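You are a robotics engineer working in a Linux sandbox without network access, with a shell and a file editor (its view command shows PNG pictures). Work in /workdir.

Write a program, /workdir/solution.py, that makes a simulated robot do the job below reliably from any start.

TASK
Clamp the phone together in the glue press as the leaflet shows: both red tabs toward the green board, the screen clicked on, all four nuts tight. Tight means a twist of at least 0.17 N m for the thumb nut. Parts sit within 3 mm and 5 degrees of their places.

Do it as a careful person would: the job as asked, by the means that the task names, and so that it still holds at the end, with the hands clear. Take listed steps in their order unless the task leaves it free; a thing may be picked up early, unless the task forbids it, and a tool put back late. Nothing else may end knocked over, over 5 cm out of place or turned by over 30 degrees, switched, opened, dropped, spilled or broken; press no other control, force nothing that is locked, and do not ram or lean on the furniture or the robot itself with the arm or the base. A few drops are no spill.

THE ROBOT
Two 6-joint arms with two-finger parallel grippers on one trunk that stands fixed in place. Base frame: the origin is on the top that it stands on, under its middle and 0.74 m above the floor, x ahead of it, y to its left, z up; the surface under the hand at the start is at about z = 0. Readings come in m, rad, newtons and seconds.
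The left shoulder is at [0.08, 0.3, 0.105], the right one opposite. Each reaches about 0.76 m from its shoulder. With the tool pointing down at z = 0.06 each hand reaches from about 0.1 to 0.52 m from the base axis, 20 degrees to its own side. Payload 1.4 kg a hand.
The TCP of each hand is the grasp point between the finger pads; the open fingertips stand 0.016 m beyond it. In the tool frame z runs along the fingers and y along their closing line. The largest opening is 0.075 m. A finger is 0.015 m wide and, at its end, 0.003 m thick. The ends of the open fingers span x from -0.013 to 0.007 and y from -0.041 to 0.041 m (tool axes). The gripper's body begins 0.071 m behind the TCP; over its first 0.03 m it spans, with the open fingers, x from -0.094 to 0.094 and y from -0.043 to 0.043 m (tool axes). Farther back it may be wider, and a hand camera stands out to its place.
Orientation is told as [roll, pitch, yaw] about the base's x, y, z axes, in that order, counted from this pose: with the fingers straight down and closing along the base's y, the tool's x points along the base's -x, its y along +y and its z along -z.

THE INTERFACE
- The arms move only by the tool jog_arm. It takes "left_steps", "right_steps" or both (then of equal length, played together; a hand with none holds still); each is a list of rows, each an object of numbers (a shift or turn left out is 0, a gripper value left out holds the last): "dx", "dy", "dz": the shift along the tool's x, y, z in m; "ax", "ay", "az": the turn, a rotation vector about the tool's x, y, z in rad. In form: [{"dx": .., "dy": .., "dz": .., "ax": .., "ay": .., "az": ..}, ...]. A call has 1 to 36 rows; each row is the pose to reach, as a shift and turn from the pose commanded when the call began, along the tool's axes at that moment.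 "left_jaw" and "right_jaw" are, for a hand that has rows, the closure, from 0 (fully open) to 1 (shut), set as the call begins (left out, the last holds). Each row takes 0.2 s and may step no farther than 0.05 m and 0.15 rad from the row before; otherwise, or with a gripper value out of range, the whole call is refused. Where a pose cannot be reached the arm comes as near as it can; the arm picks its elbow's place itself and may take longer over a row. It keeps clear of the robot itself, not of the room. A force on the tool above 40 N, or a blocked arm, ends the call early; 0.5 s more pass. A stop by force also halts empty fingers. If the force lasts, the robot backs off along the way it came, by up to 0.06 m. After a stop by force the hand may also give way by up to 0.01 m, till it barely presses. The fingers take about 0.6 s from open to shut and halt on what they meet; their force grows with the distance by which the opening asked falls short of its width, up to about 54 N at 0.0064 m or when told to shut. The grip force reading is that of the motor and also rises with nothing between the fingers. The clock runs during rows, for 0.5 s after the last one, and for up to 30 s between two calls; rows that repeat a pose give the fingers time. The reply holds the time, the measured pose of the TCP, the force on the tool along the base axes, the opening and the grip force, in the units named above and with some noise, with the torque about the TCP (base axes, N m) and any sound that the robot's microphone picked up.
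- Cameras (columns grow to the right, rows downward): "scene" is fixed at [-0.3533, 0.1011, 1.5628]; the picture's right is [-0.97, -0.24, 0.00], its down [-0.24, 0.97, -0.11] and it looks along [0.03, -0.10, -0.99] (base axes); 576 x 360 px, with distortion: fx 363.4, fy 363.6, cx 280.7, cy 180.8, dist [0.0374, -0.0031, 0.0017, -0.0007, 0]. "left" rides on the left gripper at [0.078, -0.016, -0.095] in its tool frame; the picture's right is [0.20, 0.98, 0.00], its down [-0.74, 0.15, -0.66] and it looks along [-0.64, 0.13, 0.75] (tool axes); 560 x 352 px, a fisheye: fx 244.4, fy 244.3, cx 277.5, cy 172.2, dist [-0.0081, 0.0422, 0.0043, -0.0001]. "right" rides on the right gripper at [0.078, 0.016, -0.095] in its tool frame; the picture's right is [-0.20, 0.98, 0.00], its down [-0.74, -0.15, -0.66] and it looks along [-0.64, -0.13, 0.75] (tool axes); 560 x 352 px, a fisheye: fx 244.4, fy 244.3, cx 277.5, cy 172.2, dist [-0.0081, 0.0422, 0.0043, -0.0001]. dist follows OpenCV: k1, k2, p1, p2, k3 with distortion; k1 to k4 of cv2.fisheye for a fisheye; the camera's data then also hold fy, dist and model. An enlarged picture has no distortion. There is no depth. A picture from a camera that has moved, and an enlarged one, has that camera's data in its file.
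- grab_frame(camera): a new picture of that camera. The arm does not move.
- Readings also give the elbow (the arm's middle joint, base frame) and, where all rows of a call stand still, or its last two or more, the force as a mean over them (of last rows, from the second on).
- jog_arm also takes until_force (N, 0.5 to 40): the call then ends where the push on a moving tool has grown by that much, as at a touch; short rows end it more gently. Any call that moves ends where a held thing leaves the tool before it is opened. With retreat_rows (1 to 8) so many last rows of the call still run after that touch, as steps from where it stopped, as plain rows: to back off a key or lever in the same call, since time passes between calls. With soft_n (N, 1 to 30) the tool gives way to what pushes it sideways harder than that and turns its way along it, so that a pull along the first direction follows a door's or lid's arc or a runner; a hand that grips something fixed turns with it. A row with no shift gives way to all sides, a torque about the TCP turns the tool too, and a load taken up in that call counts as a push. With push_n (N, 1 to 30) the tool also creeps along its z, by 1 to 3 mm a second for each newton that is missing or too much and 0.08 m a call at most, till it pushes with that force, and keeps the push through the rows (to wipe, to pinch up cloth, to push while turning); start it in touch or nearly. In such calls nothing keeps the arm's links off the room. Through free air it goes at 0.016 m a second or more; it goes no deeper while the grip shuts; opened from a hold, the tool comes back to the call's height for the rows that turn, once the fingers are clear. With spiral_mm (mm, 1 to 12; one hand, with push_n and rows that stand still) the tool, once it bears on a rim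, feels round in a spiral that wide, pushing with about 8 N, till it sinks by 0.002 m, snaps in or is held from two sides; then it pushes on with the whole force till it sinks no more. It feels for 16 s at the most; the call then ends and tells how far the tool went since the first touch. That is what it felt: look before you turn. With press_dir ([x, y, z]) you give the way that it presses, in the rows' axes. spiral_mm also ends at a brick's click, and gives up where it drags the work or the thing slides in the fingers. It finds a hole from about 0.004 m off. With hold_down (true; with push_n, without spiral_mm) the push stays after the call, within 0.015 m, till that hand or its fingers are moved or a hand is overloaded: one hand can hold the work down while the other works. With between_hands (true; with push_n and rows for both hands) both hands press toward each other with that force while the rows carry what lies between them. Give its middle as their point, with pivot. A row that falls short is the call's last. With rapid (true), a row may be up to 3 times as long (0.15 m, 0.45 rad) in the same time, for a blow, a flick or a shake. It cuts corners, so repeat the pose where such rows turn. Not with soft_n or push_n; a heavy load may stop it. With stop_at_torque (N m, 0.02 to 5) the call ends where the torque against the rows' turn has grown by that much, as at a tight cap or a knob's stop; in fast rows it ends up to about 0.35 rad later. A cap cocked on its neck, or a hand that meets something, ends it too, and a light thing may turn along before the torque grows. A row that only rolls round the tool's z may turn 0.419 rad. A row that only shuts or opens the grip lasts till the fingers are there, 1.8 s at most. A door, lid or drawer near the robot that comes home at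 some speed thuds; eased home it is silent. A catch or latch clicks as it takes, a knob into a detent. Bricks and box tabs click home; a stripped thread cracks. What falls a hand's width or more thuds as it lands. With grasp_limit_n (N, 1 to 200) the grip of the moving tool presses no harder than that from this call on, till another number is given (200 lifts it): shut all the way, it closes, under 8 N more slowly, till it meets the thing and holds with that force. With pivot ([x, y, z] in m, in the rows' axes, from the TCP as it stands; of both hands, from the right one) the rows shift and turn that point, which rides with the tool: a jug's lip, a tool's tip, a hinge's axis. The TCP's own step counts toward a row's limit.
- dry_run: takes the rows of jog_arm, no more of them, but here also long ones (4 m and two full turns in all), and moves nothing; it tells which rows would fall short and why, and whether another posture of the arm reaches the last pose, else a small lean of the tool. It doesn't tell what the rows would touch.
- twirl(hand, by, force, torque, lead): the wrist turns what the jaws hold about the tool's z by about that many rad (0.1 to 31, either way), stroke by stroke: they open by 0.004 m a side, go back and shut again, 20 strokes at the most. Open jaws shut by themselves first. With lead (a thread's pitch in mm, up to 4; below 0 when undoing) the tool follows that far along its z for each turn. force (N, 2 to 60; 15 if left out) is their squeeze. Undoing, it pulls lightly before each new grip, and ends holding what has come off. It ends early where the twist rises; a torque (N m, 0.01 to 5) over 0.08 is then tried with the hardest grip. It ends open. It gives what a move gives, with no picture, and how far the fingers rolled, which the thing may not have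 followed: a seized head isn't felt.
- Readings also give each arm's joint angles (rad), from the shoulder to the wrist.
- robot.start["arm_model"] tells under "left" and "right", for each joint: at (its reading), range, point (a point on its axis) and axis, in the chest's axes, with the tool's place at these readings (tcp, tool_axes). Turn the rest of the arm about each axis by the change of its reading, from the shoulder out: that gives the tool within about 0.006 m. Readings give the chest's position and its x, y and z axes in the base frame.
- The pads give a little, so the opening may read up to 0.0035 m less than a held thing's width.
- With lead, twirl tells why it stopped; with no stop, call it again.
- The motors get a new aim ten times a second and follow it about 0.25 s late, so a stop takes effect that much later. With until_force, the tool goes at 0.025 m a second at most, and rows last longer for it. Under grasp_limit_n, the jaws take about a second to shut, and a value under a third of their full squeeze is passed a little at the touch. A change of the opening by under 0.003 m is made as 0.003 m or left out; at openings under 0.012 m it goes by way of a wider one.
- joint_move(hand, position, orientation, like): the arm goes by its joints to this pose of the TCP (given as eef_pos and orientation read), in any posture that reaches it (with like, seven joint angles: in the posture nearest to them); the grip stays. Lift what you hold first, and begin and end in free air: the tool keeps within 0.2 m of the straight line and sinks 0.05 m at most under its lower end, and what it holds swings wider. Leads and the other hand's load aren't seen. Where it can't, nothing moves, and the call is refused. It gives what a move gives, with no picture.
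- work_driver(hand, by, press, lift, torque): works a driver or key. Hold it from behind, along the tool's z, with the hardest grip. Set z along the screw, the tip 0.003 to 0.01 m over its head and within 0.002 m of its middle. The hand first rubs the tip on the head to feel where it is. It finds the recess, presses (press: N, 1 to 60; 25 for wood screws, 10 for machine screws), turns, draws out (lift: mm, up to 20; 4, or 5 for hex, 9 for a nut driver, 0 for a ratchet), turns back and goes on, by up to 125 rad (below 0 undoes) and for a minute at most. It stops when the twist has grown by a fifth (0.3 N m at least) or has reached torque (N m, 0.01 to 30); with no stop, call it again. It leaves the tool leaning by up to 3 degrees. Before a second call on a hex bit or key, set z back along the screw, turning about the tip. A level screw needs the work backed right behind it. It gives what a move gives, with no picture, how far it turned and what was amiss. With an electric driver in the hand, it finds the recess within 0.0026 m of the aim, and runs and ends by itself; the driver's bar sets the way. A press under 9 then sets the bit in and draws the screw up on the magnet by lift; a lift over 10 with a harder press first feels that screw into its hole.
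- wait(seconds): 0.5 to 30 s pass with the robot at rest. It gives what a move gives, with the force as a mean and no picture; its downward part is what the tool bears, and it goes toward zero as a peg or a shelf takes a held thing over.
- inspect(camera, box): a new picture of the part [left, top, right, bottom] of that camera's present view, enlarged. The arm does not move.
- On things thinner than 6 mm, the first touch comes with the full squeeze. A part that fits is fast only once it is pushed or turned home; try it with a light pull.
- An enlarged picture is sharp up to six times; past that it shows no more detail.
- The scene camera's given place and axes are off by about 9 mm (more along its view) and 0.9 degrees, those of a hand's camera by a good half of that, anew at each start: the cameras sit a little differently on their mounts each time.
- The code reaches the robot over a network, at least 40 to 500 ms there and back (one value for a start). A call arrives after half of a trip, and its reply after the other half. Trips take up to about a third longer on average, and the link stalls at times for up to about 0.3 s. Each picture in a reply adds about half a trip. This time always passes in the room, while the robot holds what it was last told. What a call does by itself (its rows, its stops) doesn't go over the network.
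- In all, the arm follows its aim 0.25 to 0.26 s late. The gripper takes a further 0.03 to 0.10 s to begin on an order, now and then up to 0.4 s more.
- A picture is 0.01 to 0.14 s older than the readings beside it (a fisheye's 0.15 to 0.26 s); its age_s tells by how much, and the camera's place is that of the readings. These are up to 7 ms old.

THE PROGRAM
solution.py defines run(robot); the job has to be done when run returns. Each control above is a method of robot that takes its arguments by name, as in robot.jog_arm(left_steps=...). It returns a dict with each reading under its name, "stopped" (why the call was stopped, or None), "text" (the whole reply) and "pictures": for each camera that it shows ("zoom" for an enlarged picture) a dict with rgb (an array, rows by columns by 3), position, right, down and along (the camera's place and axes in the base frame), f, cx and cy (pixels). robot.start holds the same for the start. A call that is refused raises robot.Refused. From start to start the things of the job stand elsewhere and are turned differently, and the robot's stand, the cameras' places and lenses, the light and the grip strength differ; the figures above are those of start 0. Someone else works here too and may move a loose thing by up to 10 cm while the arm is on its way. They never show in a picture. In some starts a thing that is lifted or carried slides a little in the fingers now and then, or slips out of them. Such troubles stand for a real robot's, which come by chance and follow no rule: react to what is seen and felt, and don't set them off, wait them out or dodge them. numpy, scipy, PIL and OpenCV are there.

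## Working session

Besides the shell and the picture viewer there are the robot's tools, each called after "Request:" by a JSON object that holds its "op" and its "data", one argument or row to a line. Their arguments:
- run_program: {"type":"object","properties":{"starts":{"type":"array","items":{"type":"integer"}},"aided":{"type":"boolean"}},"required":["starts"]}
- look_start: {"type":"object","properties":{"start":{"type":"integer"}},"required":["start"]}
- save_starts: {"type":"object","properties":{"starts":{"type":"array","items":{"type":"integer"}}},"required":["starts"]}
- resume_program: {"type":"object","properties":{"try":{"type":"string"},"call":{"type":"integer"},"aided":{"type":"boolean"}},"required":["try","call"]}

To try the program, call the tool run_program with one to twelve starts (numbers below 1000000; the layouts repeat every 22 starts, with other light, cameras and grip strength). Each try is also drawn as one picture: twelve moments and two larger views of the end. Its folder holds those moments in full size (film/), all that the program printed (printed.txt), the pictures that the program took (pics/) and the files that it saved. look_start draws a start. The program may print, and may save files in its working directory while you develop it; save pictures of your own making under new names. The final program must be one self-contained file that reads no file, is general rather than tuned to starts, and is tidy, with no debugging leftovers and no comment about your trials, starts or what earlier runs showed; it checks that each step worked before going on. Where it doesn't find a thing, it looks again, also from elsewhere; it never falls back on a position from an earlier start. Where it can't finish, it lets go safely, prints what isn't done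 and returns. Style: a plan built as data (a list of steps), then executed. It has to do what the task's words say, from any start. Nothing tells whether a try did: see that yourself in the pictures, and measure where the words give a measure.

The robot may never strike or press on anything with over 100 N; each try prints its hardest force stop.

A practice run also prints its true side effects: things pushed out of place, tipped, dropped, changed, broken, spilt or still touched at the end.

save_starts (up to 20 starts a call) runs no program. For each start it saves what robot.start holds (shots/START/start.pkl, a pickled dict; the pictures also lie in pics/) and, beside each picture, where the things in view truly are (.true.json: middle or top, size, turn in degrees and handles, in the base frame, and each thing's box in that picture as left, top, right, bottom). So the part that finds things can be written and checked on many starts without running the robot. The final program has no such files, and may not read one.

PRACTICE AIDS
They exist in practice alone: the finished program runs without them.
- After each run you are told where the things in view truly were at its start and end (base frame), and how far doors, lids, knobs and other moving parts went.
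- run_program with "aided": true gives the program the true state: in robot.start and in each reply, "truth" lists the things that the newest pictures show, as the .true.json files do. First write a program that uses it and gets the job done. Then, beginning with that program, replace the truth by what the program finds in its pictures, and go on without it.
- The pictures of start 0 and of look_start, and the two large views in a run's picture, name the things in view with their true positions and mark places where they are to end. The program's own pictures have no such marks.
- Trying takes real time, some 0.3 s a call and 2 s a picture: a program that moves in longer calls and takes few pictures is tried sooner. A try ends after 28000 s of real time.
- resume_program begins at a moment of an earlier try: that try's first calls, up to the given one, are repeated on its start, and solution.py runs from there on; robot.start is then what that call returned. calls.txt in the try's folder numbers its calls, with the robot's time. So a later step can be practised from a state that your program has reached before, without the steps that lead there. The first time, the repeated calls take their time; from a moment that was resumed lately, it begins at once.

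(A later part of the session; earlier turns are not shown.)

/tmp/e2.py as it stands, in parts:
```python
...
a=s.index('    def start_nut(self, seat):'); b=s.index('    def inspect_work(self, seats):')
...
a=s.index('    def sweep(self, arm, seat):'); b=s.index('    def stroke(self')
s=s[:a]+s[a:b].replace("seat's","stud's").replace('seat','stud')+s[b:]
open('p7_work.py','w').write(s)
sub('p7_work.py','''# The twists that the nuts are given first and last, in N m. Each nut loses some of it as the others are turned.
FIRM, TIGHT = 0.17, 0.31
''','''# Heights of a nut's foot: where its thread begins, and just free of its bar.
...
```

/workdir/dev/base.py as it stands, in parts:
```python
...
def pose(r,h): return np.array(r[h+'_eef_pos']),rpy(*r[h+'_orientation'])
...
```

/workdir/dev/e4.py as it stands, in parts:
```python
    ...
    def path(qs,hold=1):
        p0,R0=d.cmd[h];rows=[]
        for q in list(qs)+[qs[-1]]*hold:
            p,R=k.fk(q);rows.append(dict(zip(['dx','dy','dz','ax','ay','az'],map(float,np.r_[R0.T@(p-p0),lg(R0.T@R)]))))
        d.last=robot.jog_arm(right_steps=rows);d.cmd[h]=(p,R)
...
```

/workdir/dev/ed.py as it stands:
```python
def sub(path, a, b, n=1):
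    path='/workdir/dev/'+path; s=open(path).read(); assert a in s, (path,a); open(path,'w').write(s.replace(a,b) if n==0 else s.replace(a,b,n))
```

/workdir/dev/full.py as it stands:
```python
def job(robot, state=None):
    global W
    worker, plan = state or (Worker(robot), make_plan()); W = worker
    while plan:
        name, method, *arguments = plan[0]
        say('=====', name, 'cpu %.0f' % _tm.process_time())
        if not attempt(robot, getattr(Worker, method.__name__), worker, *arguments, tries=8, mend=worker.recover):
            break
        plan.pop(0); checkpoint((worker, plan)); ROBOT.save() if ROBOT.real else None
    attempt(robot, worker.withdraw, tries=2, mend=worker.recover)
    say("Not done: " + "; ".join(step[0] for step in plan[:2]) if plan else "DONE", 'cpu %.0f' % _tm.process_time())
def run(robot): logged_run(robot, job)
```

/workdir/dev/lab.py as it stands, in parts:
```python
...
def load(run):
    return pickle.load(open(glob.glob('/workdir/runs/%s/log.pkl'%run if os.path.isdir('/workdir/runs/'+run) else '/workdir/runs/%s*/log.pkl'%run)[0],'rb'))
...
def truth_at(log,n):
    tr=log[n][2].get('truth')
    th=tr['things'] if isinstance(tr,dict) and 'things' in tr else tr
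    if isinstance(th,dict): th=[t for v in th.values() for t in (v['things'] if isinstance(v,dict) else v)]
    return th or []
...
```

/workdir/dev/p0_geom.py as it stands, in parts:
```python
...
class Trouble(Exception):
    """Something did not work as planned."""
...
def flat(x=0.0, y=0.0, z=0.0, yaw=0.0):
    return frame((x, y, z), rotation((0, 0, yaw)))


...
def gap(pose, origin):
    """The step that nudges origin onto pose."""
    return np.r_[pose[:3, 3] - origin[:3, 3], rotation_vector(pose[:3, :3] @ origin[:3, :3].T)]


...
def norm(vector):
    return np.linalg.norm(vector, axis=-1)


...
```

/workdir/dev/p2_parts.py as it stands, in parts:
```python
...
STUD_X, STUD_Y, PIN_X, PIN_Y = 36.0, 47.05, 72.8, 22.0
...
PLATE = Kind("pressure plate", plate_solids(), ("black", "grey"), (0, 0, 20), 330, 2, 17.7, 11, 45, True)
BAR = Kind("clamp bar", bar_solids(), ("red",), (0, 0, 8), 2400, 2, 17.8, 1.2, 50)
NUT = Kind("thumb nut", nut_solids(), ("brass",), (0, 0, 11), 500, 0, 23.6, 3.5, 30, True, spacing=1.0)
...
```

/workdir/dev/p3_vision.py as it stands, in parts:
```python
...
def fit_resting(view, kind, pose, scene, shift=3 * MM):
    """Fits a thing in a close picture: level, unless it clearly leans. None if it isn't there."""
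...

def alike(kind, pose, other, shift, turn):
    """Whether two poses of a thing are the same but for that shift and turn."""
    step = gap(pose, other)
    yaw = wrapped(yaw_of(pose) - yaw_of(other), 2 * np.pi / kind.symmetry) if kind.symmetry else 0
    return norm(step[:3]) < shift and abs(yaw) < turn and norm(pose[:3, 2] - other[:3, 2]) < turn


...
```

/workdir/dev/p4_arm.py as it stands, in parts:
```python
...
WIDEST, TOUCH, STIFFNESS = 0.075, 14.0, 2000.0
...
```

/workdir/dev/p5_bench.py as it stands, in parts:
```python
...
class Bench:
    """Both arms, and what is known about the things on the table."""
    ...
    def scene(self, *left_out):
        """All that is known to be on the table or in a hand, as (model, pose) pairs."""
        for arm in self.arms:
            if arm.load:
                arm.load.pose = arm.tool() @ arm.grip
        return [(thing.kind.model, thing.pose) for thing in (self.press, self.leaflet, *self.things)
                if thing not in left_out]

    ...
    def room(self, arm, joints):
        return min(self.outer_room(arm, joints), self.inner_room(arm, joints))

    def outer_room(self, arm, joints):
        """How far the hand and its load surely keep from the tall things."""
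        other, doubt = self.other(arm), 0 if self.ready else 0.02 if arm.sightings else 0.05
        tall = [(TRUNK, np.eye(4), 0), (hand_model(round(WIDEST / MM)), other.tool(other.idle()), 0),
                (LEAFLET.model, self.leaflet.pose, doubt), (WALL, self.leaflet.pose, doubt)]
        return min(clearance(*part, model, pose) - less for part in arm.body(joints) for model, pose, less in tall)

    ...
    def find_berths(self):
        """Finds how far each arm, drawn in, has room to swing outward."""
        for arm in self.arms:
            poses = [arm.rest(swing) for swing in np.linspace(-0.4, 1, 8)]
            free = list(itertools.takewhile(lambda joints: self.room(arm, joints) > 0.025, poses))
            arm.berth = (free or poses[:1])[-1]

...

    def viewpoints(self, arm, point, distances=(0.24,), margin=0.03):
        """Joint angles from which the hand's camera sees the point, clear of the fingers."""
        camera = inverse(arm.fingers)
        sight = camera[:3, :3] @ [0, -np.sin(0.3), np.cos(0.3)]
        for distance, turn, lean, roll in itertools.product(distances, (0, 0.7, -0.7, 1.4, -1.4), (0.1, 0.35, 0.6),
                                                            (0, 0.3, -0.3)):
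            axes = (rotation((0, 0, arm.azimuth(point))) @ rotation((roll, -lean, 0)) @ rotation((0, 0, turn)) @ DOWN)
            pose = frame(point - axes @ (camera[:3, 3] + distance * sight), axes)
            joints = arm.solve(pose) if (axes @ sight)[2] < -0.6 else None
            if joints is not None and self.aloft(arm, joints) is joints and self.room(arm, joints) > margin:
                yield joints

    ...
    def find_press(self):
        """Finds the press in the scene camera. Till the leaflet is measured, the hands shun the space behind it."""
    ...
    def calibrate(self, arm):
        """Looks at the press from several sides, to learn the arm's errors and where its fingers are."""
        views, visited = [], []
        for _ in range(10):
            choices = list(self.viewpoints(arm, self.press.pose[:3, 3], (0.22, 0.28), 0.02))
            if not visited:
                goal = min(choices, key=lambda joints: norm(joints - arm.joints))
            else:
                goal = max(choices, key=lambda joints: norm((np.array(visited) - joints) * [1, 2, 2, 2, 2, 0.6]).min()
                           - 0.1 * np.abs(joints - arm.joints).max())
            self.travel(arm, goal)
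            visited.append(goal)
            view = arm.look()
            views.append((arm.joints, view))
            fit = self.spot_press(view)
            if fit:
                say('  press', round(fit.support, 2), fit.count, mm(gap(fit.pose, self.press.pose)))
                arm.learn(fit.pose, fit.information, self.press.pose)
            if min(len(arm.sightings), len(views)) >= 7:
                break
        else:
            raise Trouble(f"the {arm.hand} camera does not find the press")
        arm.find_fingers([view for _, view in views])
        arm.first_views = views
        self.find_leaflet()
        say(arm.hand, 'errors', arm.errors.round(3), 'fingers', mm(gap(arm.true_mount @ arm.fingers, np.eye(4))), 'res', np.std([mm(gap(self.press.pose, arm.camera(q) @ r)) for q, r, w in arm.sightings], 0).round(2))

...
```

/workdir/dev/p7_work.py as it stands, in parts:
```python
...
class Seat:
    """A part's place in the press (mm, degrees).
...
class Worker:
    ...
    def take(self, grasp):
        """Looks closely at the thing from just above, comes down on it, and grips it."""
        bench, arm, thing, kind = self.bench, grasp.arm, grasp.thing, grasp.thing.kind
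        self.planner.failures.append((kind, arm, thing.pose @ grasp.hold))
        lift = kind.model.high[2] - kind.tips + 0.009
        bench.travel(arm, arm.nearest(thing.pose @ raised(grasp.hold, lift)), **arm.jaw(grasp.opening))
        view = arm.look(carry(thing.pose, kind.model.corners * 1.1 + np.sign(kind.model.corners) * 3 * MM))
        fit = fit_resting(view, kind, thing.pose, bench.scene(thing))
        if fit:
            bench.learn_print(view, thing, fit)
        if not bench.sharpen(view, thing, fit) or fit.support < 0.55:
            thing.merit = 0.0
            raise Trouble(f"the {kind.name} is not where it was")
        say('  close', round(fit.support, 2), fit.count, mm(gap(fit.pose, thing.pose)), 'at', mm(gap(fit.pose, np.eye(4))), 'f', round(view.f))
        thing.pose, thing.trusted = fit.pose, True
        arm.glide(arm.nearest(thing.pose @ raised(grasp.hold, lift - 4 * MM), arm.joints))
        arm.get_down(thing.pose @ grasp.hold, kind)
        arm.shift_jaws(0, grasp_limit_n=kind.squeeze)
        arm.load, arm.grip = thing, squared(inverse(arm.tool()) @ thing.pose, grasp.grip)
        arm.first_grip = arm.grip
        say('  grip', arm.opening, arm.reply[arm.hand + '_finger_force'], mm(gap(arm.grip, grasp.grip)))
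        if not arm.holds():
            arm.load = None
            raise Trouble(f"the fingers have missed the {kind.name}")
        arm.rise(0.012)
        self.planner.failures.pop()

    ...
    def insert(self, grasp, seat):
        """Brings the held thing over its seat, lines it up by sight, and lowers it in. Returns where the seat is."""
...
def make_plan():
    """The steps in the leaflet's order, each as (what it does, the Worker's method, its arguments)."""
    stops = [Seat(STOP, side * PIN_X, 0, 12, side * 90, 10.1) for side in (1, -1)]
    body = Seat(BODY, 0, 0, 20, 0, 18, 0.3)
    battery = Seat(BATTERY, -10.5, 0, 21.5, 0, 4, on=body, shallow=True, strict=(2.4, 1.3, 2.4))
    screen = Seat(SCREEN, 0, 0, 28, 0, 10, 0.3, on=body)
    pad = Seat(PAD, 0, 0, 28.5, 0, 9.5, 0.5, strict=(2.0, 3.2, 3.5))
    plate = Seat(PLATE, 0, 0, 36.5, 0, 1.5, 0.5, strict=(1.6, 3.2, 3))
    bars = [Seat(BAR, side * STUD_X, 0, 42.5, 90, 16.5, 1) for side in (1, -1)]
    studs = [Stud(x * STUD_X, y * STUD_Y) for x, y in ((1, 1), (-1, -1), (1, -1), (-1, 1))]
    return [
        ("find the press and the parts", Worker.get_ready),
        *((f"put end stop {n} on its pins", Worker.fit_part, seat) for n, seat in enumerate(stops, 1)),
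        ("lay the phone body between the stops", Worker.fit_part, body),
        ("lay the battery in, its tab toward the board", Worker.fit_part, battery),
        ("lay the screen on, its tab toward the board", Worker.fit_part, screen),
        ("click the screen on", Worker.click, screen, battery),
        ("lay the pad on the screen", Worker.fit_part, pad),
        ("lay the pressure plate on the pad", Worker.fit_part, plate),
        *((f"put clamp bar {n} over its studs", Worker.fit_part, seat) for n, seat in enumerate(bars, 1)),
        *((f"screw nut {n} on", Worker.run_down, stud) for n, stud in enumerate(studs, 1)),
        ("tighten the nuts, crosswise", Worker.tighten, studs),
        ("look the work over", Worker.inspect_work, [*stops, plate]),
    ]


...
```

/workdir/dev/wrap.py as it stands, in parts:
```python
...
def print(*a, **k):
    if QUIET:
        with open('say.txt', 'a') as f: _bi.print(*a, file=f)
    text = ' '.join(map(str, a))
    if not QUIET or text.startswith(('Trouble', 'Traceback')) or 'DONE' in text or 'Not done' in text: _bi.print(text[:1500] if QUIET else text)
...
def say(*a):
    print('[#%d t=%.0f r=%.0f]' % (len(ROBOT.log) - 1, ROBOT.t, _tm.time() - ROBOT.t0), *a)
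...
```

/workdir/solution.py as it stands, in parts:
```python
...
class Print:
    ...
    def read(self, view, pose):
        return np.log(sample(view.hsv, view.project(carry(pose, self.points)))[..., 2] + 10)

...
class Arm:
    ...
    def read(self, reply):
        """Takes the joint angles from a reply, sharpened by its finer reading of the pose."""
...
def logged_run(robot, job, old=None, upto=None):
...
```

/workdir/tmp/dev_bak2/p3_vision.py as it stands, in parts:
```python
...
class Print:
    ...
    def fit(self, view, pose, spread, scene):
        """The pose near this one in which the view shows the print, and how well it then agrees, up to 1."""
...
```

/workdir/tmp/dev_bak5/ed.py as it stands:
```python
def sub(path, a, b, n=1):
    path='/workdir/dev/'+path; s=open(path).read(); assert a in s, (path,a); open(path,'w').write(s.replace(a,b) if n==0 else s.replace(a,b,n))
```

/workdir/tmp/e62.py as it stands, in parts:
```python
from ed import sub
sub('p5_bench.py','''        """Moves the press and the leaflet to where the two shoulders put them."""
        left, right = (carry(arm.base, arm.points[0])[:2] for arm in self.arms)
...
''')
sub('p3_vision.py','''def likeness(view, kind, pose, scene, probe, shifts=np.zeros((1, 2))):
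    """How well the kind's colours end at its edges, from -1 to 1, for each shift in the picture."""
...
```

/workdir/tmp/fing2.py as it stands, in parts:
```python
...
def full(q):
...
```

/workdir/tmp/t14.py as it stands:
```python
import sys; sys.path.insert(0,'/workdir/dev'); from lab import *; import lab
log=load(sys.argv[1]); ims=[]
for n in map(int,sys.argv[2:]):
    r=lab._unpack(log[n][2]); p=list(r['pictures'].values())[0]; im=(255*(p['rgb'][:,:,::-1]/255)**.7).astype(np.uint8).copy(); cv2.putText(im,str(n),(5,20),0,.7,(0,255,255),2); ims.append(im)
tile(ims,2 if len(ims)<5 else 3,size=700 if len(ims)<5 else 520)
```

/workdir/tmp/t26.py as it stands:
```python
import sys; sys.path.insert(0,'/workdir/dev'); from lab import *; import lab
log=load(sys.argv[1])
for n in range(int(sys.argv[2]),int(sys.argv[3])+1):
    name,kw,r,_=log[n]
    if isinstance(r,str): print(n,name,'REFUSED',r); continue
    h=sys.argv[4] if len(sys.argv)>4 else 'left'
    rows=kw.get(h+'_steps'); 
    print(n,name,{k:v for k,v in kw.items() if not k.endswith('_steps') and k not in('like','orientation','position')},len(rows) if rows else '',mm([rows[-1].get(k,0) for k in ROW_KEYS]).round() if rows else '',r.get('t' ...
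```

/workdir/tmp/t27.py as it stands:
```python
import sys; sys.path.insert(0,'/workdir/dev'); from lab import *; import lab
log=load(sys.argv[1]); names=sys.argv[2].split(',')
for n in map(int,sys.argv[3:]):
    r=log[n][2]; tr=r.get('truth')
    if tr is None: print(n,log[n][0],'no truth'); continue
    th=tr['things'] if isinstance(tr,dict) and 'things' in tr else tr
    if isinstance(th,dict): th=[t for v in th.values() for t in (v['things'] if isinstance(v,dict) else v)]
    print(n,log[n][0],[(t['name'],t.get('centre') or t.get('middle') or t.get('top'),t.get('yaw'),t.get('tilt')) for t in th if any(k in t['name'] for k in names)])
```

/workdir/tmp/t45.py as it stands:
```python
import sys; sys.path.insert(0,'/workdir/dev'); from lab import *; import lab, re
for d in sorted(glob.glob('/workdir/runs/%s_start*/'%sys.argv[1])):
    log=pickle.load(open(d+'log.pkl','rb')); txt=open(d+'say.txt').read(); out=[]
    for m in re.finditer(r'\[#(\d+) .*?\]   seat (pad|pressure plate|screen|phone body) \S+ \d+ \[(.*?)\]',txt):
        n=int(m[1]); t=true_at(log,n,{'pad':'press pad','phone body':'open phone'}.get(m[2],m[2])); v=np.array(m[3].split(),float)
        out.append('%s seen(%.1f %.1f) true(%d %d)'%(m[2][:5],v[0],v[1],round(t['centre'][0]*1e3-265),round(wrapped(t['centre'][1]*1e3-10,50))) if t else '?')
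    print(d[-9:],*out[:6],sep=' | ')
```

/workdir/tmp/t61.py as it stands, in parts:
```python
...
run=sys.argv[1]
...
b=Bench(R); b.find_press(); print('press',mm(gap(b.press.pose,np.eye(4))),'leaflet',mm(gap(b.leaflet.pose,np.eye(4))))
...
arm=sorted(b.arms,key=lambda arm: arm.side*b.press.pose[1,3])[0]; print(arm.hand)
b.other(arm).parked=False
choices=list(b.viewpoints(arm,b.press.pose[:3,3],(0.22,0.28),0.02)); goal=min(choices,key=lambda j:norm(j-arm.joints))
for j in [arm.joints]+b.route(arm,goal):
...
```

```bash
cd /workdir; sed -n '/put clamp bar 1/,/screw nut 1/p' runs/024_start26/say.txt | cut -c1-150 | grep -v "press 0" | tail -42; python tmp/t14.py 024_start26 278 285 299 306
```

```text
[#285 t=651 r=1505]   load 1 0.55 67 [-5.19  0.55  1.03  0.09 -2.74 -0.48]
Trouble: the clamp bar does not sit in the fingers as it should.
[#285 t=651 r=1505] TROUBLE
[#294 t=666 r=1522] things 
     clamp bar      [ 363. -157.    6.    1.    0.   79.] merit 43 NEW GONE ['clamp bar']
[#294 t=666 r=1526] plan left clamp bar direct cost 0.81 hold [ 0.   0.  17.2  0.   0.   0. ] open 0.0318
[#297 t=680 r=1541] things GONE []
[#299 t=684 r=1546]   close 0.56 69 [ 2.6  -0.13 -0.9  -0.01  0.12 -0.43] at [272.6  -30.13  -0.9   -0.01   0.12  -0.43] f 538
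[#301 t=688 r=1550]   down [ 0.39  0.88 -0.57  0.02  0.09  0.17] [0.8, 1.2, 4.2]
[#302 t=689 r=1551]   grip 0.017 55.1 [-0.56  0.    0.67  0.    0.11  0.  ]
[#306 t=694 r=1563]   load 1 0.54 60 [-5.52  0.13 -1.02  0.09  0.65  0.57]
Trouble: the clamp bar does not sit in the fingers as it should.
[#306 t=694 r=1563] TROUBLE
[#315 t=709 r=1583] things GONE []
[#315 t=709 r=1584] plan left clamp bar direct cost 0.41 hold [ 0.   0.  17.2  0.   0.   0. ] open 0.0318
[#317 t=712 r=1589] things 
     clamp bar      [295. -30.   0.  -1.   0.  -1.] merit 70 NEW GONE ['clamp bar']
[#319 t=716 r=1595]   close 0.96 118 [-1.59 -1.14  0.24  0.96  0.17 -0.33] at [293.57 -31.03   0.57   0.02   0.5   -0.92] f 533
[#321 t=720 r=1600]   down [ 0.42 -0.55 -0.13 -0.11 -0.16 -0.03] [-0.4, -0.5, 0.5]
[#322 t=722 r=1602]   grip 0.017 54.9 [-0.55  0.   -0.23  0.    0.01  0.  ]
[#326 t=727 r=1615]   load 0 0.97 94 [-0.23  0.06 -0.54  0.12 -0.41 -0.03]
[#326 t=727 r=1615]   off [ 2.07  0.25 -0.61 -0.15  0.36 -0.29]
[#329 t=739 r=1630]   settled [ 0.39  0.01 -0.96 -0.13 -0.21 -0.1 ]
[#330 t=741 r=1632]   lowered 12.5 [ 0.07  0.07 -0.5   0.3   0.41  0.03] [-0.7, 0.8, 0.3]
[#331 t=743 r=1635]   lowered 1.0 [-0.02 -0.13  1.07  0.25  0.21 -0.07] [-0.1, -0.5, 0.6]
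[#337 t=749 r=1645]   seat clamp bar 0.97 102 [ 0.01  0.   -0.76  0.05  0.32  0.04]
[#337 t=749 r=1645] ===== put clamp bar 2 over its studs cpu 193
[#337 t=749 r=1647] plan right clamp bar direct cost 2.03 hold [  -4.94    0.     17.96   28.16   -0.   -177.8 ] open 0.0318
[#340 t=761 r=1658] things 
     clamp bar      [ 356. -154.    9.    0.   -1.   78.] merit 40 NEW GONE ['clamp bar']
[#342 t=765 r=1662]   close 0.93 125 [-0.87 -0.48 -1.15 -0.47  0.74  0.01] at [ 355.52 -154.02    8.06    0.51   -0.54   78.03] f 504
[#344 t=768 r=1665]   down [ 1.03  0.8   1.04  0.05 -0.12 -0.02] [-0.3, 0.6, 1.8]
[#345 t=769 r=1666]   grip 0.017 55.4 [ 0.91  0.   -1.11  0.    0.09  0.  ]
[#350 t=786 r=1692]   load 0 0.97 103 [ 0.03 -0.19  0.85 -0.04 -1.52 -0.06]
[#350 t=786 r=1692]   off [ 0.95  0.1   5.86  0.31 -1.62  0.45]
[#353 t=789 r=1698]   load 0 0.94 100 [ 0.05 -0.15  0.73 -0.03 -1.36 -0.04]
[#353 t=789 r=1698]   off [-0.5   1.07  3.48  0.22 -0.35 -0.02]
[#356 t=801 r=1710]   settled [-1.29 -0.9  -0.31 -0.56  0.25  0.02]
[#358 t=804 r=1714]   lowered 12.5 [ 0.36 -0.79 -0.11 -0.08 -0.14 -0.  ] [-1.2, -0.6, 1.2]
[#359 t=807 r=1717]   lowered 1.0 [-0.14 -0.06  0.25 -0.09 -0.06  0.01] [-0.2, -0.6, 0.5]
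[#365 t=813 r=1728]   seat clamp bar 0.99 105 [-0.4   0.33 -0.63 -0.08 -0.23  0.02]
[#365 t=813 r=1728] ===== screw nut 1 on cpu 199
```

View /workdir/tmp/a.png

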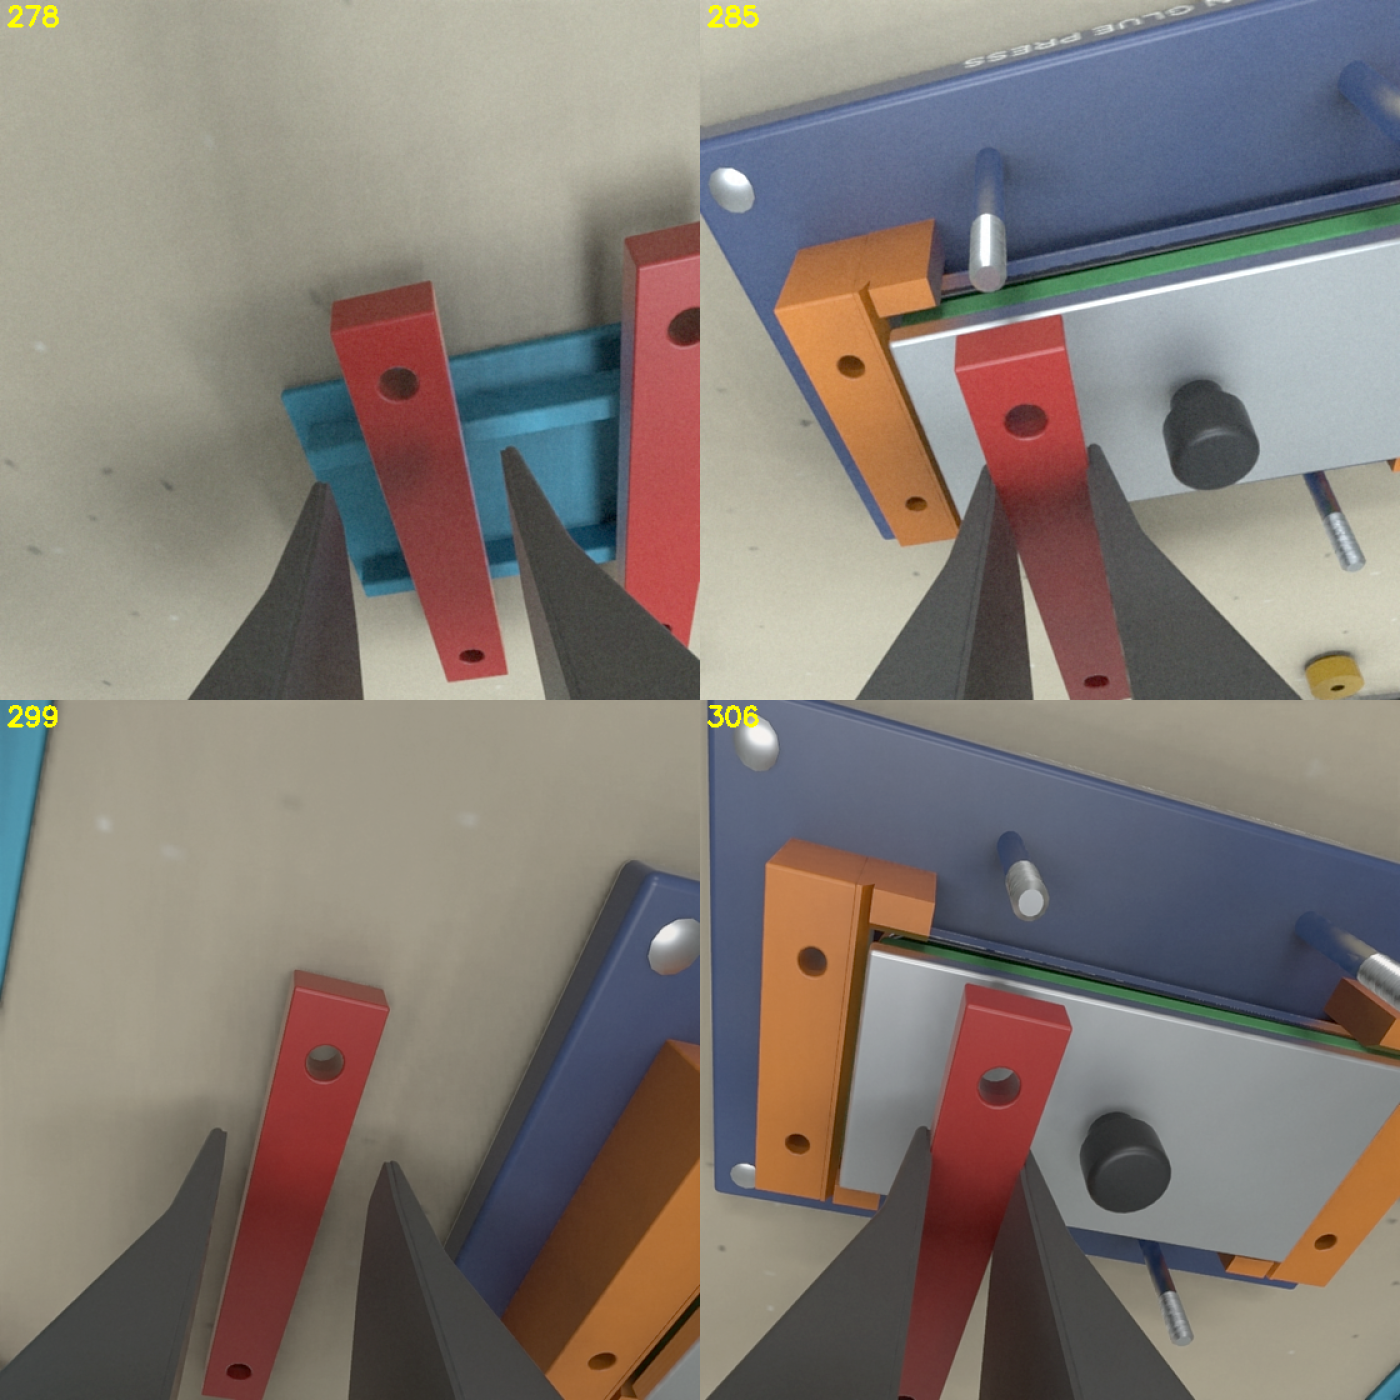

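```bash
cd /workdir; cat > tmp/e63.py <<'E'
from ed import sub
sub('p3_vision.py','''def alike(kind, pose''','''def fit_loose(view, kind, pose, scene):
    """Fits a loose thing in a close picture. Its long edges alone fit anywhere along it, so a weak fit is tried there too."""
    fits = [fit_resting(view, kind, pose, scene)]
    if kind.length > WIDEST and not (fits[0] and fits[0].support > 0.78):
        fits += [fit_resting(view, kind, pose @ flat(slide), scene) for slide in (-0.026, -0.013, 0.013, 0.026)]
    return max(filter(None, fits), key=lambda fit: fit.weight, default=None)


def alike(kind, pose''')
sub('p7_work.py','''        fit = fit_resting(view, kind, thing.pose, bench.scene(thing))
        if fit:
''','''        fit = fit_loose(view, kind, thing.pose, bench.scene(thing))
        if fit:
''')
sub('p7_work.py','''        thing.pose, thing.trusted = fit.pose, True
''','''        moved, thing.pose, thing.trusted = gap(fit.pose, thing.pose)[:2], fit.pose, True
        if norm(moved) > 0.012:
            raise Trouble(f"the {kind.name} lies a little off")
''')
E
PYTHONPATH=dev python tmp/e63.py; grep -h "close 0\.[567]" runs/024_*/say.txt | cut -c1-130 | head -30; sed -n '/lay the battery/,/lay the screen/p' runs/024_start30/say.txt | cut -c1-150 | grep "seat\|print\|Trouble\|close\|felt"; python tmp/t45.py 024 | tail -50
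```

```text
[#278 t=639 r=1489]   close 0.57 80 [-2.54  1.28  0.56 -0.77  0.76  0.24] at [ 397.21 -193.08   10.67   -0.23    0.19   78.25] f 5
[#299 t=684 r=1546]   close 0.56 69 [ 2.6  -0.13 -0.9  -0.01  0.12 -0.43] at [272.6  -30.13  -0.9   -0.01   0.12  -0.43] f 538
[#104 t=365 r=884]   close 0.67 130 [ 3.15  3.53 -1.05  0.4  -2.25 -0.02] at [ 393.86  127.13    1.05    1.25   -0.32 -134.28] f 8
[#118 t=392 r=945]   close 0.68 131 [ 0.93 -0.13 -0.66 -0.23 -0.4   0.11] at [ 393.42  126.59    0.69    0.82   -0.6  -134.3 ] f 8
[#118 t=322 r=894]   close 0.75 130 [-0.88 -0.15  3.53 -1.08  7.16 -0.77] at [275.67 -25.52  23.45  -0.04   0.3   89.91] f 560
[#195 t=377 r=1042]   print 1.0 1.0 [0. 0. 0. 0. 0. 0.]
[#195 t=377 r=1042]   close 1.0 170 [-0.    0.35 -1.88 -1.01 -2.14  0.34] at [ 140.02  174.17    2.09    0.      0.55 -128.34] f 887
[#208 t=410 r=1092]   print 0.88 1.0 [-0.49 -0.02  0.19 -0.12 -1.47 -0.28]
[#208 t=410 r=1092]   close 0.94 159 [-0.4   0.35 -1.38  0.29  1.11  0.01] at [148.46  -0.39   1.23   0.14   0.07  -0.52] f 927
[#215 t=424 r=1117]   print 0.88 1.0 [-0.13  0.57  0.47 -0.24 -0.01 -0.04]
[#220 t=438 r=1141]   print 0.87 1.0 [-0.1   0.53  0.39 -0.31 -0.07 -0.04]
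[#223 t=451 r=1160]   felt [ 0.19 -0.05  2.24 -0.17  0.06  0.05] [1.6, -2.5, 5.1]
[#230 t=459 r=1174]   print 0.89 1.0 [-0.17  0.81  0.54 -1.39 -0.    0.03]
[#230 t=459 r=1174]   seat battery 1.0 40 [-1.6  -0.17  2.72 -1.57 -0.27 -0.38]
Trouble: the battery does not sit in its place.
[#239 t=480 r=1208]   print 0.91 1.0 [-0.11  0.45 -0.01 -1.55 -0.02 -0.07]
[#239 t=480 r=1208]   close 1.0 40 [-1.24 -0.82 -0.78 -0.82  0.25 -0.4 ] at [270.49 -34.56  23.44  -1.86  -1.91 -91.58] f 924
[#246 t=489 r=1224]   print 0.87 1.0 [-0.01 -5.77 -7.59 -3.53  0.34  0.03]
[#251 t=502 r=1245]   print 0.87 1.0 [-0.15  0.68  0.49 -0.53  0.09  0.01]
[#254 t=515 r=1264]   felt [ 0.04 -0.36  2.74 -0.17 -0.47 -0.07] [1.5, -3.5, 6.8]
[#258 t=518 r=1275]   print 0.87 1.0 [-0.16  0.61  0.48 -0.55 -0.28  0.03]
[#261 t=523 r=1287]   print 0.87 1.0 [-0.16  0.66  0.57 -0.29 -0.13  0.02]
[#263 t=536 r=1303]   felt [ 0.07 -0.69  0.67 -0.17 -0.12  0.11] [1.5, -2.2, 3.2]
[#270 t=543 r=1317]   print 0.88 1.0 [-0.17  0.84  1.24  0.35 -0.21  0.05]
[#270 t=543 r=1317]   seat battery 1.0 40 [ 0.78  0.05  1.62  0.61 -0.35 -0.01]
Trouble: the battery does not sit in its place.
[#279 t=566 r=1353]   print 0.9 1.0 [-0.21  0.98  1.02 -0.43 -0.12 -0.01]
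[#279 t=566 r=1353]   close 1.0 40 [ 0.22  0.18 -0.84 -0.73  0.14 -0.08] at [274.33 -33.35  22.28   0.07  -0.26 -90.91] f 930
[#286 t=576 r=1371]   print 0.88 1.0 [-0.16  0.3   0.01 -0.71  0.02  0.07]
[#291 t=589 r=1388]   print 0.87 1.0 [-0.14  0.32  0.17 -0.21 -0.03  0.08]
[#295 t=604 r=1402]   felt [-0.96  0.31  0.84 -0.25 -0.22 -0.02] [0.5, -1.4, 1.8]
[#302 t=611 r=1413]   print 0.88 1.0 [-0.16  1.    1.48  0.22 -0.31 -0.  ]
[#302 t=611 r=1413]   seat battery 1.0 40 [ 0.1   0.81  1.67  0.52 -0.48 -0.08]
Trouble: the battery does not sit in its place.
[#310 t=633 r=1459]   print 0.9 1.0 [-0.21  0.97  0.93 -0.58 -0.04 -0.01]
[#310 t=633 r=1459]   close 1.0 40 [-0.29 -0.3  -0.56 -0.76  0.37 -0.18] at [273.14 -33.06  22.61  -0.1   -0.28 -91.08] f 935
[#317 t=642 r=1473]   print 0.88 1.0 [-0.11  0.31  0.06 -0.61 -0.19  0.05]
[#321 t=651 r=1488]   print 0.87 1.0 [-0.14  0.12  0.13  0.71 -0.09  0.24]
[#323 t=663 r=1501]   felt [-0.24  0.25  0.25  0.02 -0.16 -0.02] [1.5, -1.0, 3.0]
[#330 t=671 r=1512]   print 0.88 1.0 [-0.16  0.96  1.42  0.23 -0.38  0.03]
[#330 t=671 r=1512]   seat battery 1.0 40 [ 0.03  0.67  1.6   0.49 -0.52 -0.04]
_start17/ phone seen(0.3 0.3) true(0 0) scree seen(0.3 -0.3) true(1 0) pad seen(-0.1 -0.4) true(0 0) press seen(0.8 1.4) true(1 1) press seen(0.6 1.4) true(1 1)
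_start18/ phone seen(0.3 -0.1) true(0 0) scree seen(-0.4 -0.5) true(0 -1) pad seen(-0.2 -0.4) true(0 0) press seen(-0.2 -0.5) true(0 0) press seen(-0.8 -0.5) true(0 0)
_start23/ phone seen(-0.8 -0.8) true(-1 -1) scree seen(0.6 0.2) true(0 0) pad seen(-0.1 -0.7) true(0 -1) press seen(-0.3 -0.2) true(0 0) press seen(-0.9 0.5) true(0 1)
_start24/ phone seen(-0.1 0.3) true(0 0) scree seen(0.9 0.3) true(1 1) pad seen(-0.2 -0.3) true(0 -1) press seen(-0.6 1.1) true(-1 1) press seen(-0.9 1.6) true(0 2)
_start26/ phone seen(0.1 0.4) true(0 0) scree seen(0.2 -0.3) true(0 1) pad seen(-1.4 1.9) true(-1 1) pad seen(-0.8 1.5) true(-1 1) press seen(-0.5 0.7) true(0 0) press seen(-0.7 -0.1) true(0 0)
_start29/
_start30/ phone seen(0.6 0.3) true(1 0) scree seen(0.0 -0.3) true(1 1) pad seen(-0.6 0.5) true(-1 0) press seen(-0.3 -1.3) true(0 -1) press seen(-0.6 -1.2) true(0 -1)
_start33/ phone seen(0.1 -0.2) true(0 0) scree seen(0.5 -0.3) true(0 0) pad seen(1.0 -0.0) true(1 -1) press seen(0.1 -0.0) true(0 0) press seen(-1.5 2.7) true(-1 2) press seen(-1.7 2.3) true(-1 2)
_start34/ phone seen(-0.9 0.1) true(-1 0) scree seen(0.3 -0.6) true(0 0) pad seen(-0.7 -0.2) true(-1 0) press seen(-1.3 1.2) true(-1 1) press seen(-0.2 1.1) true(0 1) press seen(-0.7 2.3) true(0 3)
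_start35/ phone seen(0.3 0.2) true(0 0) scree seen(0.8 -0.6) true(1 0) pad seen(-0.1 -1.7) true(0 -2) press seen(0.6 -1.6) true(0 -1) press seen(-0.1 -0.5) true(0 0) press seen(-0.9 0.4) true(0 0)
_start36/ phone seen(0.4 0.6) true(0 1) scree seen(0.7 -1.1) true(1 0) pad seen(0.1 1.1) true(0 1) press seen(-0.6 -0.3) true(-1 0) press seen(-1.5 0.3) true(-1 0)
_start44/ phone seen(-0.8 0.1) true(-1 0) scree seen(0.3 -1.6) true(0 -1) pad seen(-0.9 -1.7) true(-1 -2) press seen(-1.0 -0.4) true(-1 -1) press seen(-1.2 -0.7) true(-1 0)
```

```bash
cd /workdir; cat > tmp/t73.py <<'E'
import sys; sys.path.insert(0,'/workdir/dev'); from lab import *; import lab
for run in sys.argv[1:]:
    log=load(run); prev={}; 
    steps=[(int(l[2:].split()[0]),l.split('=====')[1].split('cpu')[0].strip()) for l in open('runs/%s/say.txt'%run) if '=====' in l]
    n0=next(n for n,s in steps if 'clamp bar 1' in s); out=[]
    for n in range(n0,len(log)):
        r=log[n][2]
        if isinstance(r,str): continue
        for t in truth_at(log,n):
            if t['name'] in('pressure plate','press pad'):
                v=(round(t['centre'][0]*1e3),round(t['centre'][1]*1e3),round(t['yaw']))
                if prev.get(t['name'])!=v: out.append('   #%d [%s] %s %s'%(n,[s for k,s in steps if k<n or k==n0][-1][:18],t['name'][-5:],v))
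                prev[t['name']]=v
    print(run,*out[:16],sep='\n')
E
python tmp/t73.py 024_start33 024_start34 024_start24 024_start36 024_start17
```

```text
024_start33    #259 [put clamp bar 1 ov] s pad (266, 9, -90)    #259 [put clamp bar 1 ov] plate (265, 10, 90)    #277 [put clamp bar 1 ov] s pad (265, 11, -91)    #277 [put clamp bar 1 ov] plate (264, 12, 90)
024_start34    #272 [put clamp bar 1 ov] s pad (264, -90, -91)    #272 [put clamp bar 1 ov] plate (265, -89, -90)    #289 [put clamp bar 1 ov] s pad (264, -88, -91)    #289 [put clamp bar 1 ov] plate (264, -87, -90)    #698 [tighten the nuts, ] plate (265, -87, -90)    #706 [tighten the nuts, ] s pad (264, -89, -91)    #722 [tighten the nuts, ] s pad (264, -88, -91)    #732 [tighten the nuts, ] s pad (264, -89, -91)
024_start24    #227 [put clamp bar 1 ov] s pad (265, -41, -90)    #227 [put clamp bar 1 ov] plate (264, -39, -90)    #266 [put clamp bar 2 ov] plate (264, -38, -90)    #804 [tighten the nuts, ] plate (265, -38, -90)
024_start36    #268 [put clamp bar 1 ov] s pad (265, 11, -90)    #268 [put clamp bar 1 ov] plate (264, 10, 90)
024_start17    #240 [put clamp bar 1 ov] s pad (265, 10, -90)    #240 [put clamp bar 1 ov] plate (266, 11, -90)    #492 [screw nut 4 on] s pad (265, 9, -91)    #628 [tighten the nuts, ] s pad (265, 9, -90)
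```

```bash
cd /workdir; for r in 33 34; do sed -n '/put clamp bar 1/,/put clamp bar 2/p' runs/024_start$r/say.txt | cut -c1-150 | grep -v "press 0"; done; python tmp/t26.py 024_start34 278 292 right | cut -c1-170; python tmp/t27.py 024_start34 "plate,bar" 281 282 283 286 287 288 289 290
```

```text
[#259 t=575 r=1305] ===== put clamp bar 1 over its studs cpu 156
[#259 t=575 r=1306] plan right clamp bar direct cost 0.07 hold [ 0.   0.  17.2  0.   0.   0. ] open 0.0318
[#262 t=581 r=1314] things GONE []
[#264 t=584 r=1319]   close 0.9 126 [-0.53 -0.53 -0.23 -0.57  0.37 -0.31] at [ 427.06 -186.84    7.88   -0.12    0.06   98.71] f 593
[#266 t=588 r=1322]   down [-0.68  0.18  1.05  0.03  0.05  0.02] [-1.8, -0.2, 0.7]
[#267 t=589 r=1324]   grip 0.017 52.6 [-0.59  0.   -1.31  0.   -0.05  0.  ]
[#271 t=596 r=1339]   load 0 0.97 112 [ 1.89 -0.11 -1.61 -0.07  0.3   0.01]
[#271 t=596 r=1339]   off [ 1.59  1.85 -2.41 -0.26 -0.21 -0.19]
[#274 t=608 r=1353]   settled [ 0.56  0.29  0.13  0.01 -0.3   0.05]
[#275 t=610 r=1355]   lowered 12.5 [-0.45 -0.11 -0.89 -0.05 -0.07  0.06] [0.3, 0.9, 1.1]
[#276 t=613 r=1358]   lowered 1.0 [-0.46 -0.28  0.21 -0.16  0.04  0.02] [2.0, 0.6, 6.3]
[#282 t=618 r=1368]   seat clamp bar 0.94 109 [ 0.44  0.37 -2.08 -0.13  0.02 -0.09]
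[#282 t=618 r=1368] ===== put clamp bar 2 over its studs cpu 161
[#272 t=644 r=1460] ===== put clamp bar 1 over its studs cpu 205
[#272 t=644 r=1460] plan right clamp bar direct cost 0.20 hold [ 0.   0.  17.2  0.   0.   0. ] open 0.0318
[#275 t=650 r=1466] things GONE []
[#278 t=654 r=1472]   close 0.98 121 [-1.98 -1.99  1.88 -0.75  0.87 -0.46] at [ 421.83 -326.5    10.78   -0.31    0.28   80.97] f 528
[#280 t=658 r=1475]   down [ 0.82 -0.54  0.42  0.04  0.21 -0.1 ] [-0.1, -0.2, 1.3]
[#281 t=660 r=1476]   grip 0.017 45.0 [ 0.48  0.   -0.89  0.    0.17  0.  ]
[#285 t=667 r=1487]   load 0 0.97 98 [-0.12  0.09 -0.37 -0.02  0.4   0.12]
[#285 t=667 r=1487]   off [-1.    0.93 -0.64 -0.03 -0.16 -0.01]
[#286 t=673 r=1493]   settled [ 0.28 -0.09 -0.36 -0.14 -0.47  0.13]
[#287 t=675 r=1495]   lowered 12.5 [-1.17  0.45 -0.58 -0.29 -0.09  0.29] [-0.7, -0.3, 0.9]
[#288 t=677 r=1498]   lowered 1.0 [-1.04 -0.53 -0.97 -0.4   0.12  0.14] [-0.9, -0.7, 2.8]
[#294 t=683 r=1511]   seat clamp bar 0.96 100 [-1.25  0.99 -0.32 -0.08 -0.09 -0.05]
[#294 t=683 r=1511] ===== put clamp bar 2 over its studs cpu 209
278 inspect {'camera': 'right', 'box': [146, 98, 377, 114]}   None None None None None None
279 jog_arm {} 3 [ 3.  3.  0. -1.  2.  1.] 656.5 [0.4341, -0.314, 0.0442] [-0.049, 0.0, 1.473] 0.0318 [-3.5, 0.1, -0.3] None
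280 jog_arm {'until_force': 14.0} 6 [-3. -1. 16.  0. -1. -0.] 658.5 [0.4338, -0.3129, 0.0296] [-0.051, -0.003, 1.473] 0.0318 [-0.1, -0.2, 1.3] None
281 jog_arm {'right_jaw': 1.0, 'grasp_limit_n': 50} 2 [0. 0. 0. 0. 0. 0.] 660.1 [0.4338, -0.3129, 0.0291] [-0.047, -0.006, 1.473] 0.017 [-3.5, -0.4, 2.0] None
282 jog_arm {} 5 [  1.   1. -16.   0.   0.  -0.] 661.9 [0.4331, -0.3129, 0.0421] [-0.045, -0.004, 1.473] 0.017 [0.7, 0.6, -3.2] None
283 jog_arm {} 23 [-179.  185.  -47.   -2.   -1.   83.] 667.2 [0.265, -0.117, 0.0844] [0.037, -0.042, 0.035] 0.017 [0.1, -0.4, 0.1] None
284 grab_frame {'camera': 'right'}   None None None None None None
285 inspect {'camera': 'right', 'box': [156, 97, 402, 113]}   None None None None None None
286 jog_arm {} 15 [ 1.  0.  3.  0. -0. -0.] 672.7 [0.2641, -0.116, 0.0795] [0.035, -0.053, 0.037] 0.017 [1.2, 1.2, -0.8] None
287 jog_arm {'until_force': 14.0} 6 [ 1.  1. 10. -0.  0. -0.] 674.6 [0.2627, -0.1154, 0.0711] [0.033, -0.047, 0.04] 0.017 [-0.7, -0.3, 0.9] None
288 jog_arm {'until_force': 14.0} 8 [ 0. -1. 11. -0. -0. -0.] 676.9 [0.2629, -0.1163, 0.0592] [0.031, -0.044, 0.037] 0.017 [-0.9, -0.7, 2.8] None
289 jog_arm {'right_jaw': 0.6826666666666666} 2 [0. 0. 0. 0. 0. 0.] 678.3 [0.2622, -0.1165, 0.0588] [0.037, -0.038, 0.035] 0.0241 [1.1, 2.0, 5.8] None
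290 jog_arm {} 5 [  2.  -1. -17.   1.   0.   0.] 680.0 [0.2609, -0.1163, 0.0735] [0.035, -0.038, 0.038] 0.0241 [0.1, 0.2, -1.8] None
291 jog_arm {} 5 [  0.   1. -30.   0.   0.  -0.] 681.7 [0.2589, -0.1169, 0.1041] [0.033, -0.035, 0.042] 0.0241 [1.0, -0.9, -0.5] None
292 jog_arm {'right_jaw': 0.0} 4 [-1.  1.  8.  0.  0.  0.] 683.2 [0.2607, -0.1165, 0.0993] [0.033, -0.035, 0.038] 0.0751 [-0.2, 0.0, 1.1] None
281 jog_arm [('pressure plate', [0.265, -0.089, 0.05], -90.0, 0), ('clamp bar', [0.382, -0.309, 0.017], -7.0, 0), ('clamp bar', [0.432, -0.315, 0.017], -7.0, 0)]
282 jog_arm [('pressure plate', [0.265, -0.089, 0.05], -90.0, 0), ('clamp bar', [0.382, -0.309, 0.017], -7.0, 0), ('clamp bar', [0.431, -0.316, 0.029], -7.0, 0)]
283 jog_arm [('pressure plate', [0.265, -0.089, 0.05], -90.0, 0), ('clamp bar', [0.382, -0.309, 0.017], -7.0, 0), ('clamp bar', [0.267, -0.127, 0.073], -90.0, 0)]
286 jog_arm [('pressure plate', [0.265, -0.089, 0.05], -90.0, 0), ('clamp bar', [0.382, -0.309, 0.017], -7.0, 0), ('clamp bar', [0.265, -0.125, 0.067], -90.0, 1)]
287 jog_arm [('pressure plate', [0.265, -0.089, 0.05], -90.0, 0), ('clamp bar', [0.382, -0.309, 0.017], -7.0, 0), ('clamp bar', [0.264, -0.126, 0.06], -90.0, 1)]
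288 jog_arm [('pressure plate', [0.265, -0.089, 0.05], -90.0, 0), ('clamp bar', [0.382, -0.309, 0.017], -7.0, 0), ('clamp bar', [0.264, -0.126, 0.048], -90.0, 1)]
289 jog_arm [('pressure plate', [0.264, -0.087, 0.049], -90.0, 0), ('clamp bar', [0.382, -0.309, 0.017], -7.0, 0), ('clamp bar', [0.264, -0.125, 0.047], -90.0, 0)]
290 jog_arm [('pressure plate', [0.264, -0.087, 0.05], -90.0, 0), ('clamp bar', [0.382, -0.309, 0.017], -7.0, 0), ('clamp bar', [0.264, -0.125, 0.048], -90.0, 0)]
```

```bash
cd /workdir; cat > tmp/e64.py <<'E'
from ed import sub
sub('p7_work.py','Seat(BAR, side * STUD_X, 0, 42.5, 90, 16.5, 1)','Seat(BAR, side * STUD_X, 0, 42.5, 90, 16.5, 3.5)')
sub('p2_parts.py','2400, 2, 17.8, 1.2, 50)','2400, 2, 17.8, 1.6, 50)')
E
PYTHONPATH=dev python tmp/e64.py; cat dev/build.sh; dev/build.sh dev/full.py; python tmp/undef.py solution.py; cat > tmp/t74.py <<'E'
import sys; sys.path.insert(0,'/workdir/dev'); from lab import *; import lab
os.chdir('/workdir/tmp'); exec(open('/workdir/dev/full.py').read(),lab.__dict__); lab.checkpoint=lambda *a:None
lab.logged_run(None,lab.job,old=load(sys.argv[1])[:int(sys.argv[2])])
E
time python tmp/t74.py 024_start18 60 | cut -c1-160 | tail -40
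```

```text
#!/bin/sh
cd /workdir; cat dev/p[0-9]*.py dev/wrap.py "$@" > solution.py; python -c "import ast;ast.parse(open('solution.py').read())"
undefined set()
unused {'persistent_id', 'persistent_load', 'resumed_run', '__getattr__'}
unknown attrs set()
unread attrs {'owner'}
[#0 t=0 r=0] ===== find the press and the parts cpu 1
[#3 t=8 r=1]   press 0.92 664 [ 8.36  4.75 10.15 -0.73 -0.37 -1.67]
REPLAY DIVERGES at 5 joint_move grab_frame
end of log
[#4 t=13 r=1] end
real	0m2.472s
user	0m3.253s
sys	0m0.275s
```

```bash
cd /workdir; cat > tmp/e65.py <<'E'
from ed import sub
sub('p5_bench.py','0 if self.ready else 0.02 if arm.sightings else 0.05','0 if self.ready else 0.015 if arm.sightings else 0.045')
sub('p5_bench.py','(0.22, 0.28), 0.02))','(0.22, 0.28)))')
sub('p5_bench.py','distances=(0.24,), margin=0.03):','distances=(0.24,)):')
sub('p5_bench.py','self.room(arm, joints) > margin:','self.room(arm, joints) > 0.03:')
sub('p5_bench.py','''            if not visited:
                goal''','''            if not choices:
                raise Trouble(f"the {arm.hand} camera has no room over the press")
            if not visited:
                goal''')
E
PYTHONPATH=dev python tmp/e65.py; sed -i 's/(0.22,0.28),0.02)/(0.22,0.28))/' tmp/t61.py; python tmp/t61.py 024_start29 | tail -18; dev/build.sh dev/full.py; cat > tmp/t75.py <<'E'
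import sys; sys.path.insert(0,'/workdir/dev'); from lab import *; import lab
lab.say=lambda *a:None
class R: pass
for f in sorted(glob.glob('tmp/st_*.pkl')):
    r=R(); r.start=pickle.load(open(f,'rb'))[0]; b=Bench(r); b.find_press(); b.find_berths()
    print(f[7:-4],[(round(a.berth[0]*a.side*a.axes[0,2],1),len(list(b.viewpoints(a,b.press.pose[:3,3],(0.22,0.28))))) for a in b.arms],end='; ')
E
python tmp/t75.py | sed 's/np.float64//g'
```

```text
{'name': 'leaflet', 'centre': [0.573, -0.064, 0.133], 'size': [0.42, 0.193, 0.265], 'yaw': -135.0, 'tilt': 0, 'foot_top_z': [0.0, 0.265]}
right
[ 309. -297.  130.] room -79 believed -17 true 15
[ 279. -297.  132.] room -60 believed 6 true 15
[ 250. -297.  130.] room -42 believed 11 true 21
[ 244. -265.  126.] room -35 believed 10 true 63
[ 234. -234.  123.] room -19 believed 26 true 72
[ 219. -205.  121.] room -19 believed 26 true 80
[ 202. -178.  121.] room -15 believed 30 true 80
[ 180. -155.  121.] room -16 believed 29 true 80
[ 155. -136.  122.] room -5 believed 40 true 80
[ 177. -114.  133.] room -7 believed 38 true 62
[199. -89. 141.] room 2 believed 47 true 57
[219. -61. 145.] room 12 believed 57 true 80
[238. -31. 145.] room 35 believed 80 true 80
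[254.   3. 141.] room 35 believed 80 true 80
[268.  38. 134.] room 35 believed 80 true 80
[278.  75. 122.] room 35 believed 80 true 80
022_start13 [((1.0), 37), ((1.0), 36)]
022_start15 [((1.0), 25), ((1.0), 21)]
022_start19 [((1.0), 26), ((1.0), 18)]
022_start3 [((1.0), 42), ((1.0), 22)]
022_start4 [((1.0), 35), ((1.0), 21)]
022_start6 [((1.0), 36), ((1.0), 32)]
022_start7 [((1.0), 35), ((-0.4), 20)]
022_start9 [((1.0), 40), ((1.0), 32)]
023_start0 [((1.0), 24), ((1.0), 42)]
023_start1 [((1.0), 23), ((1.0), 41)]
023_start10 [((1.0), 34), ((1.0), 31)]
023_start11 [((1.0), 35), ((1.0), 36)]
023_start12 [((1.0), 23), ((1.0), 43)]
023_start14 [((1.0), 36), ((1.0), 36)]
023_start16 [((1.0), 37), ((1.0), 35)]
023_start17 [((1.0), 37), ((1.0), 37)]
023_start19 [((1.0), 26), ((1.0), 18)]
023_start5 [((1.0), 35), ((1.0), 34)]
023_start6 [((1.0), 36), ((1.0), 32)]
023_start7 [((1.0), 35), ((-0.4), 20)]
024_start17 [((1.0), 37), ((1.0), 37)]
024_start18 [((1.0), 22), ((1.0), 33)]
024_start23 [((1.0), 35), ((1.0), 30)]
024_start24 [((1.0), 37), ((1.0), 36)]
024_start26 [((1.0), 39), ((1.0), 20)]
024_start29 [((1.0), 38), ((-0.4), 20)]
024_start30 [((1.0), 37), ((1.0), 35)]
024_start33 [((1.0), 37), ((1.0), 36)]
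024_start34 [((1.0), 30), ((1.0), 35)]
024_start35 [((1.0), 30), ((1.0), 26)]
024_start36 [((1.0), 34), ((1.0), 36)]
024_start44 [((1.0), 23), ((1.0), 35)]
```

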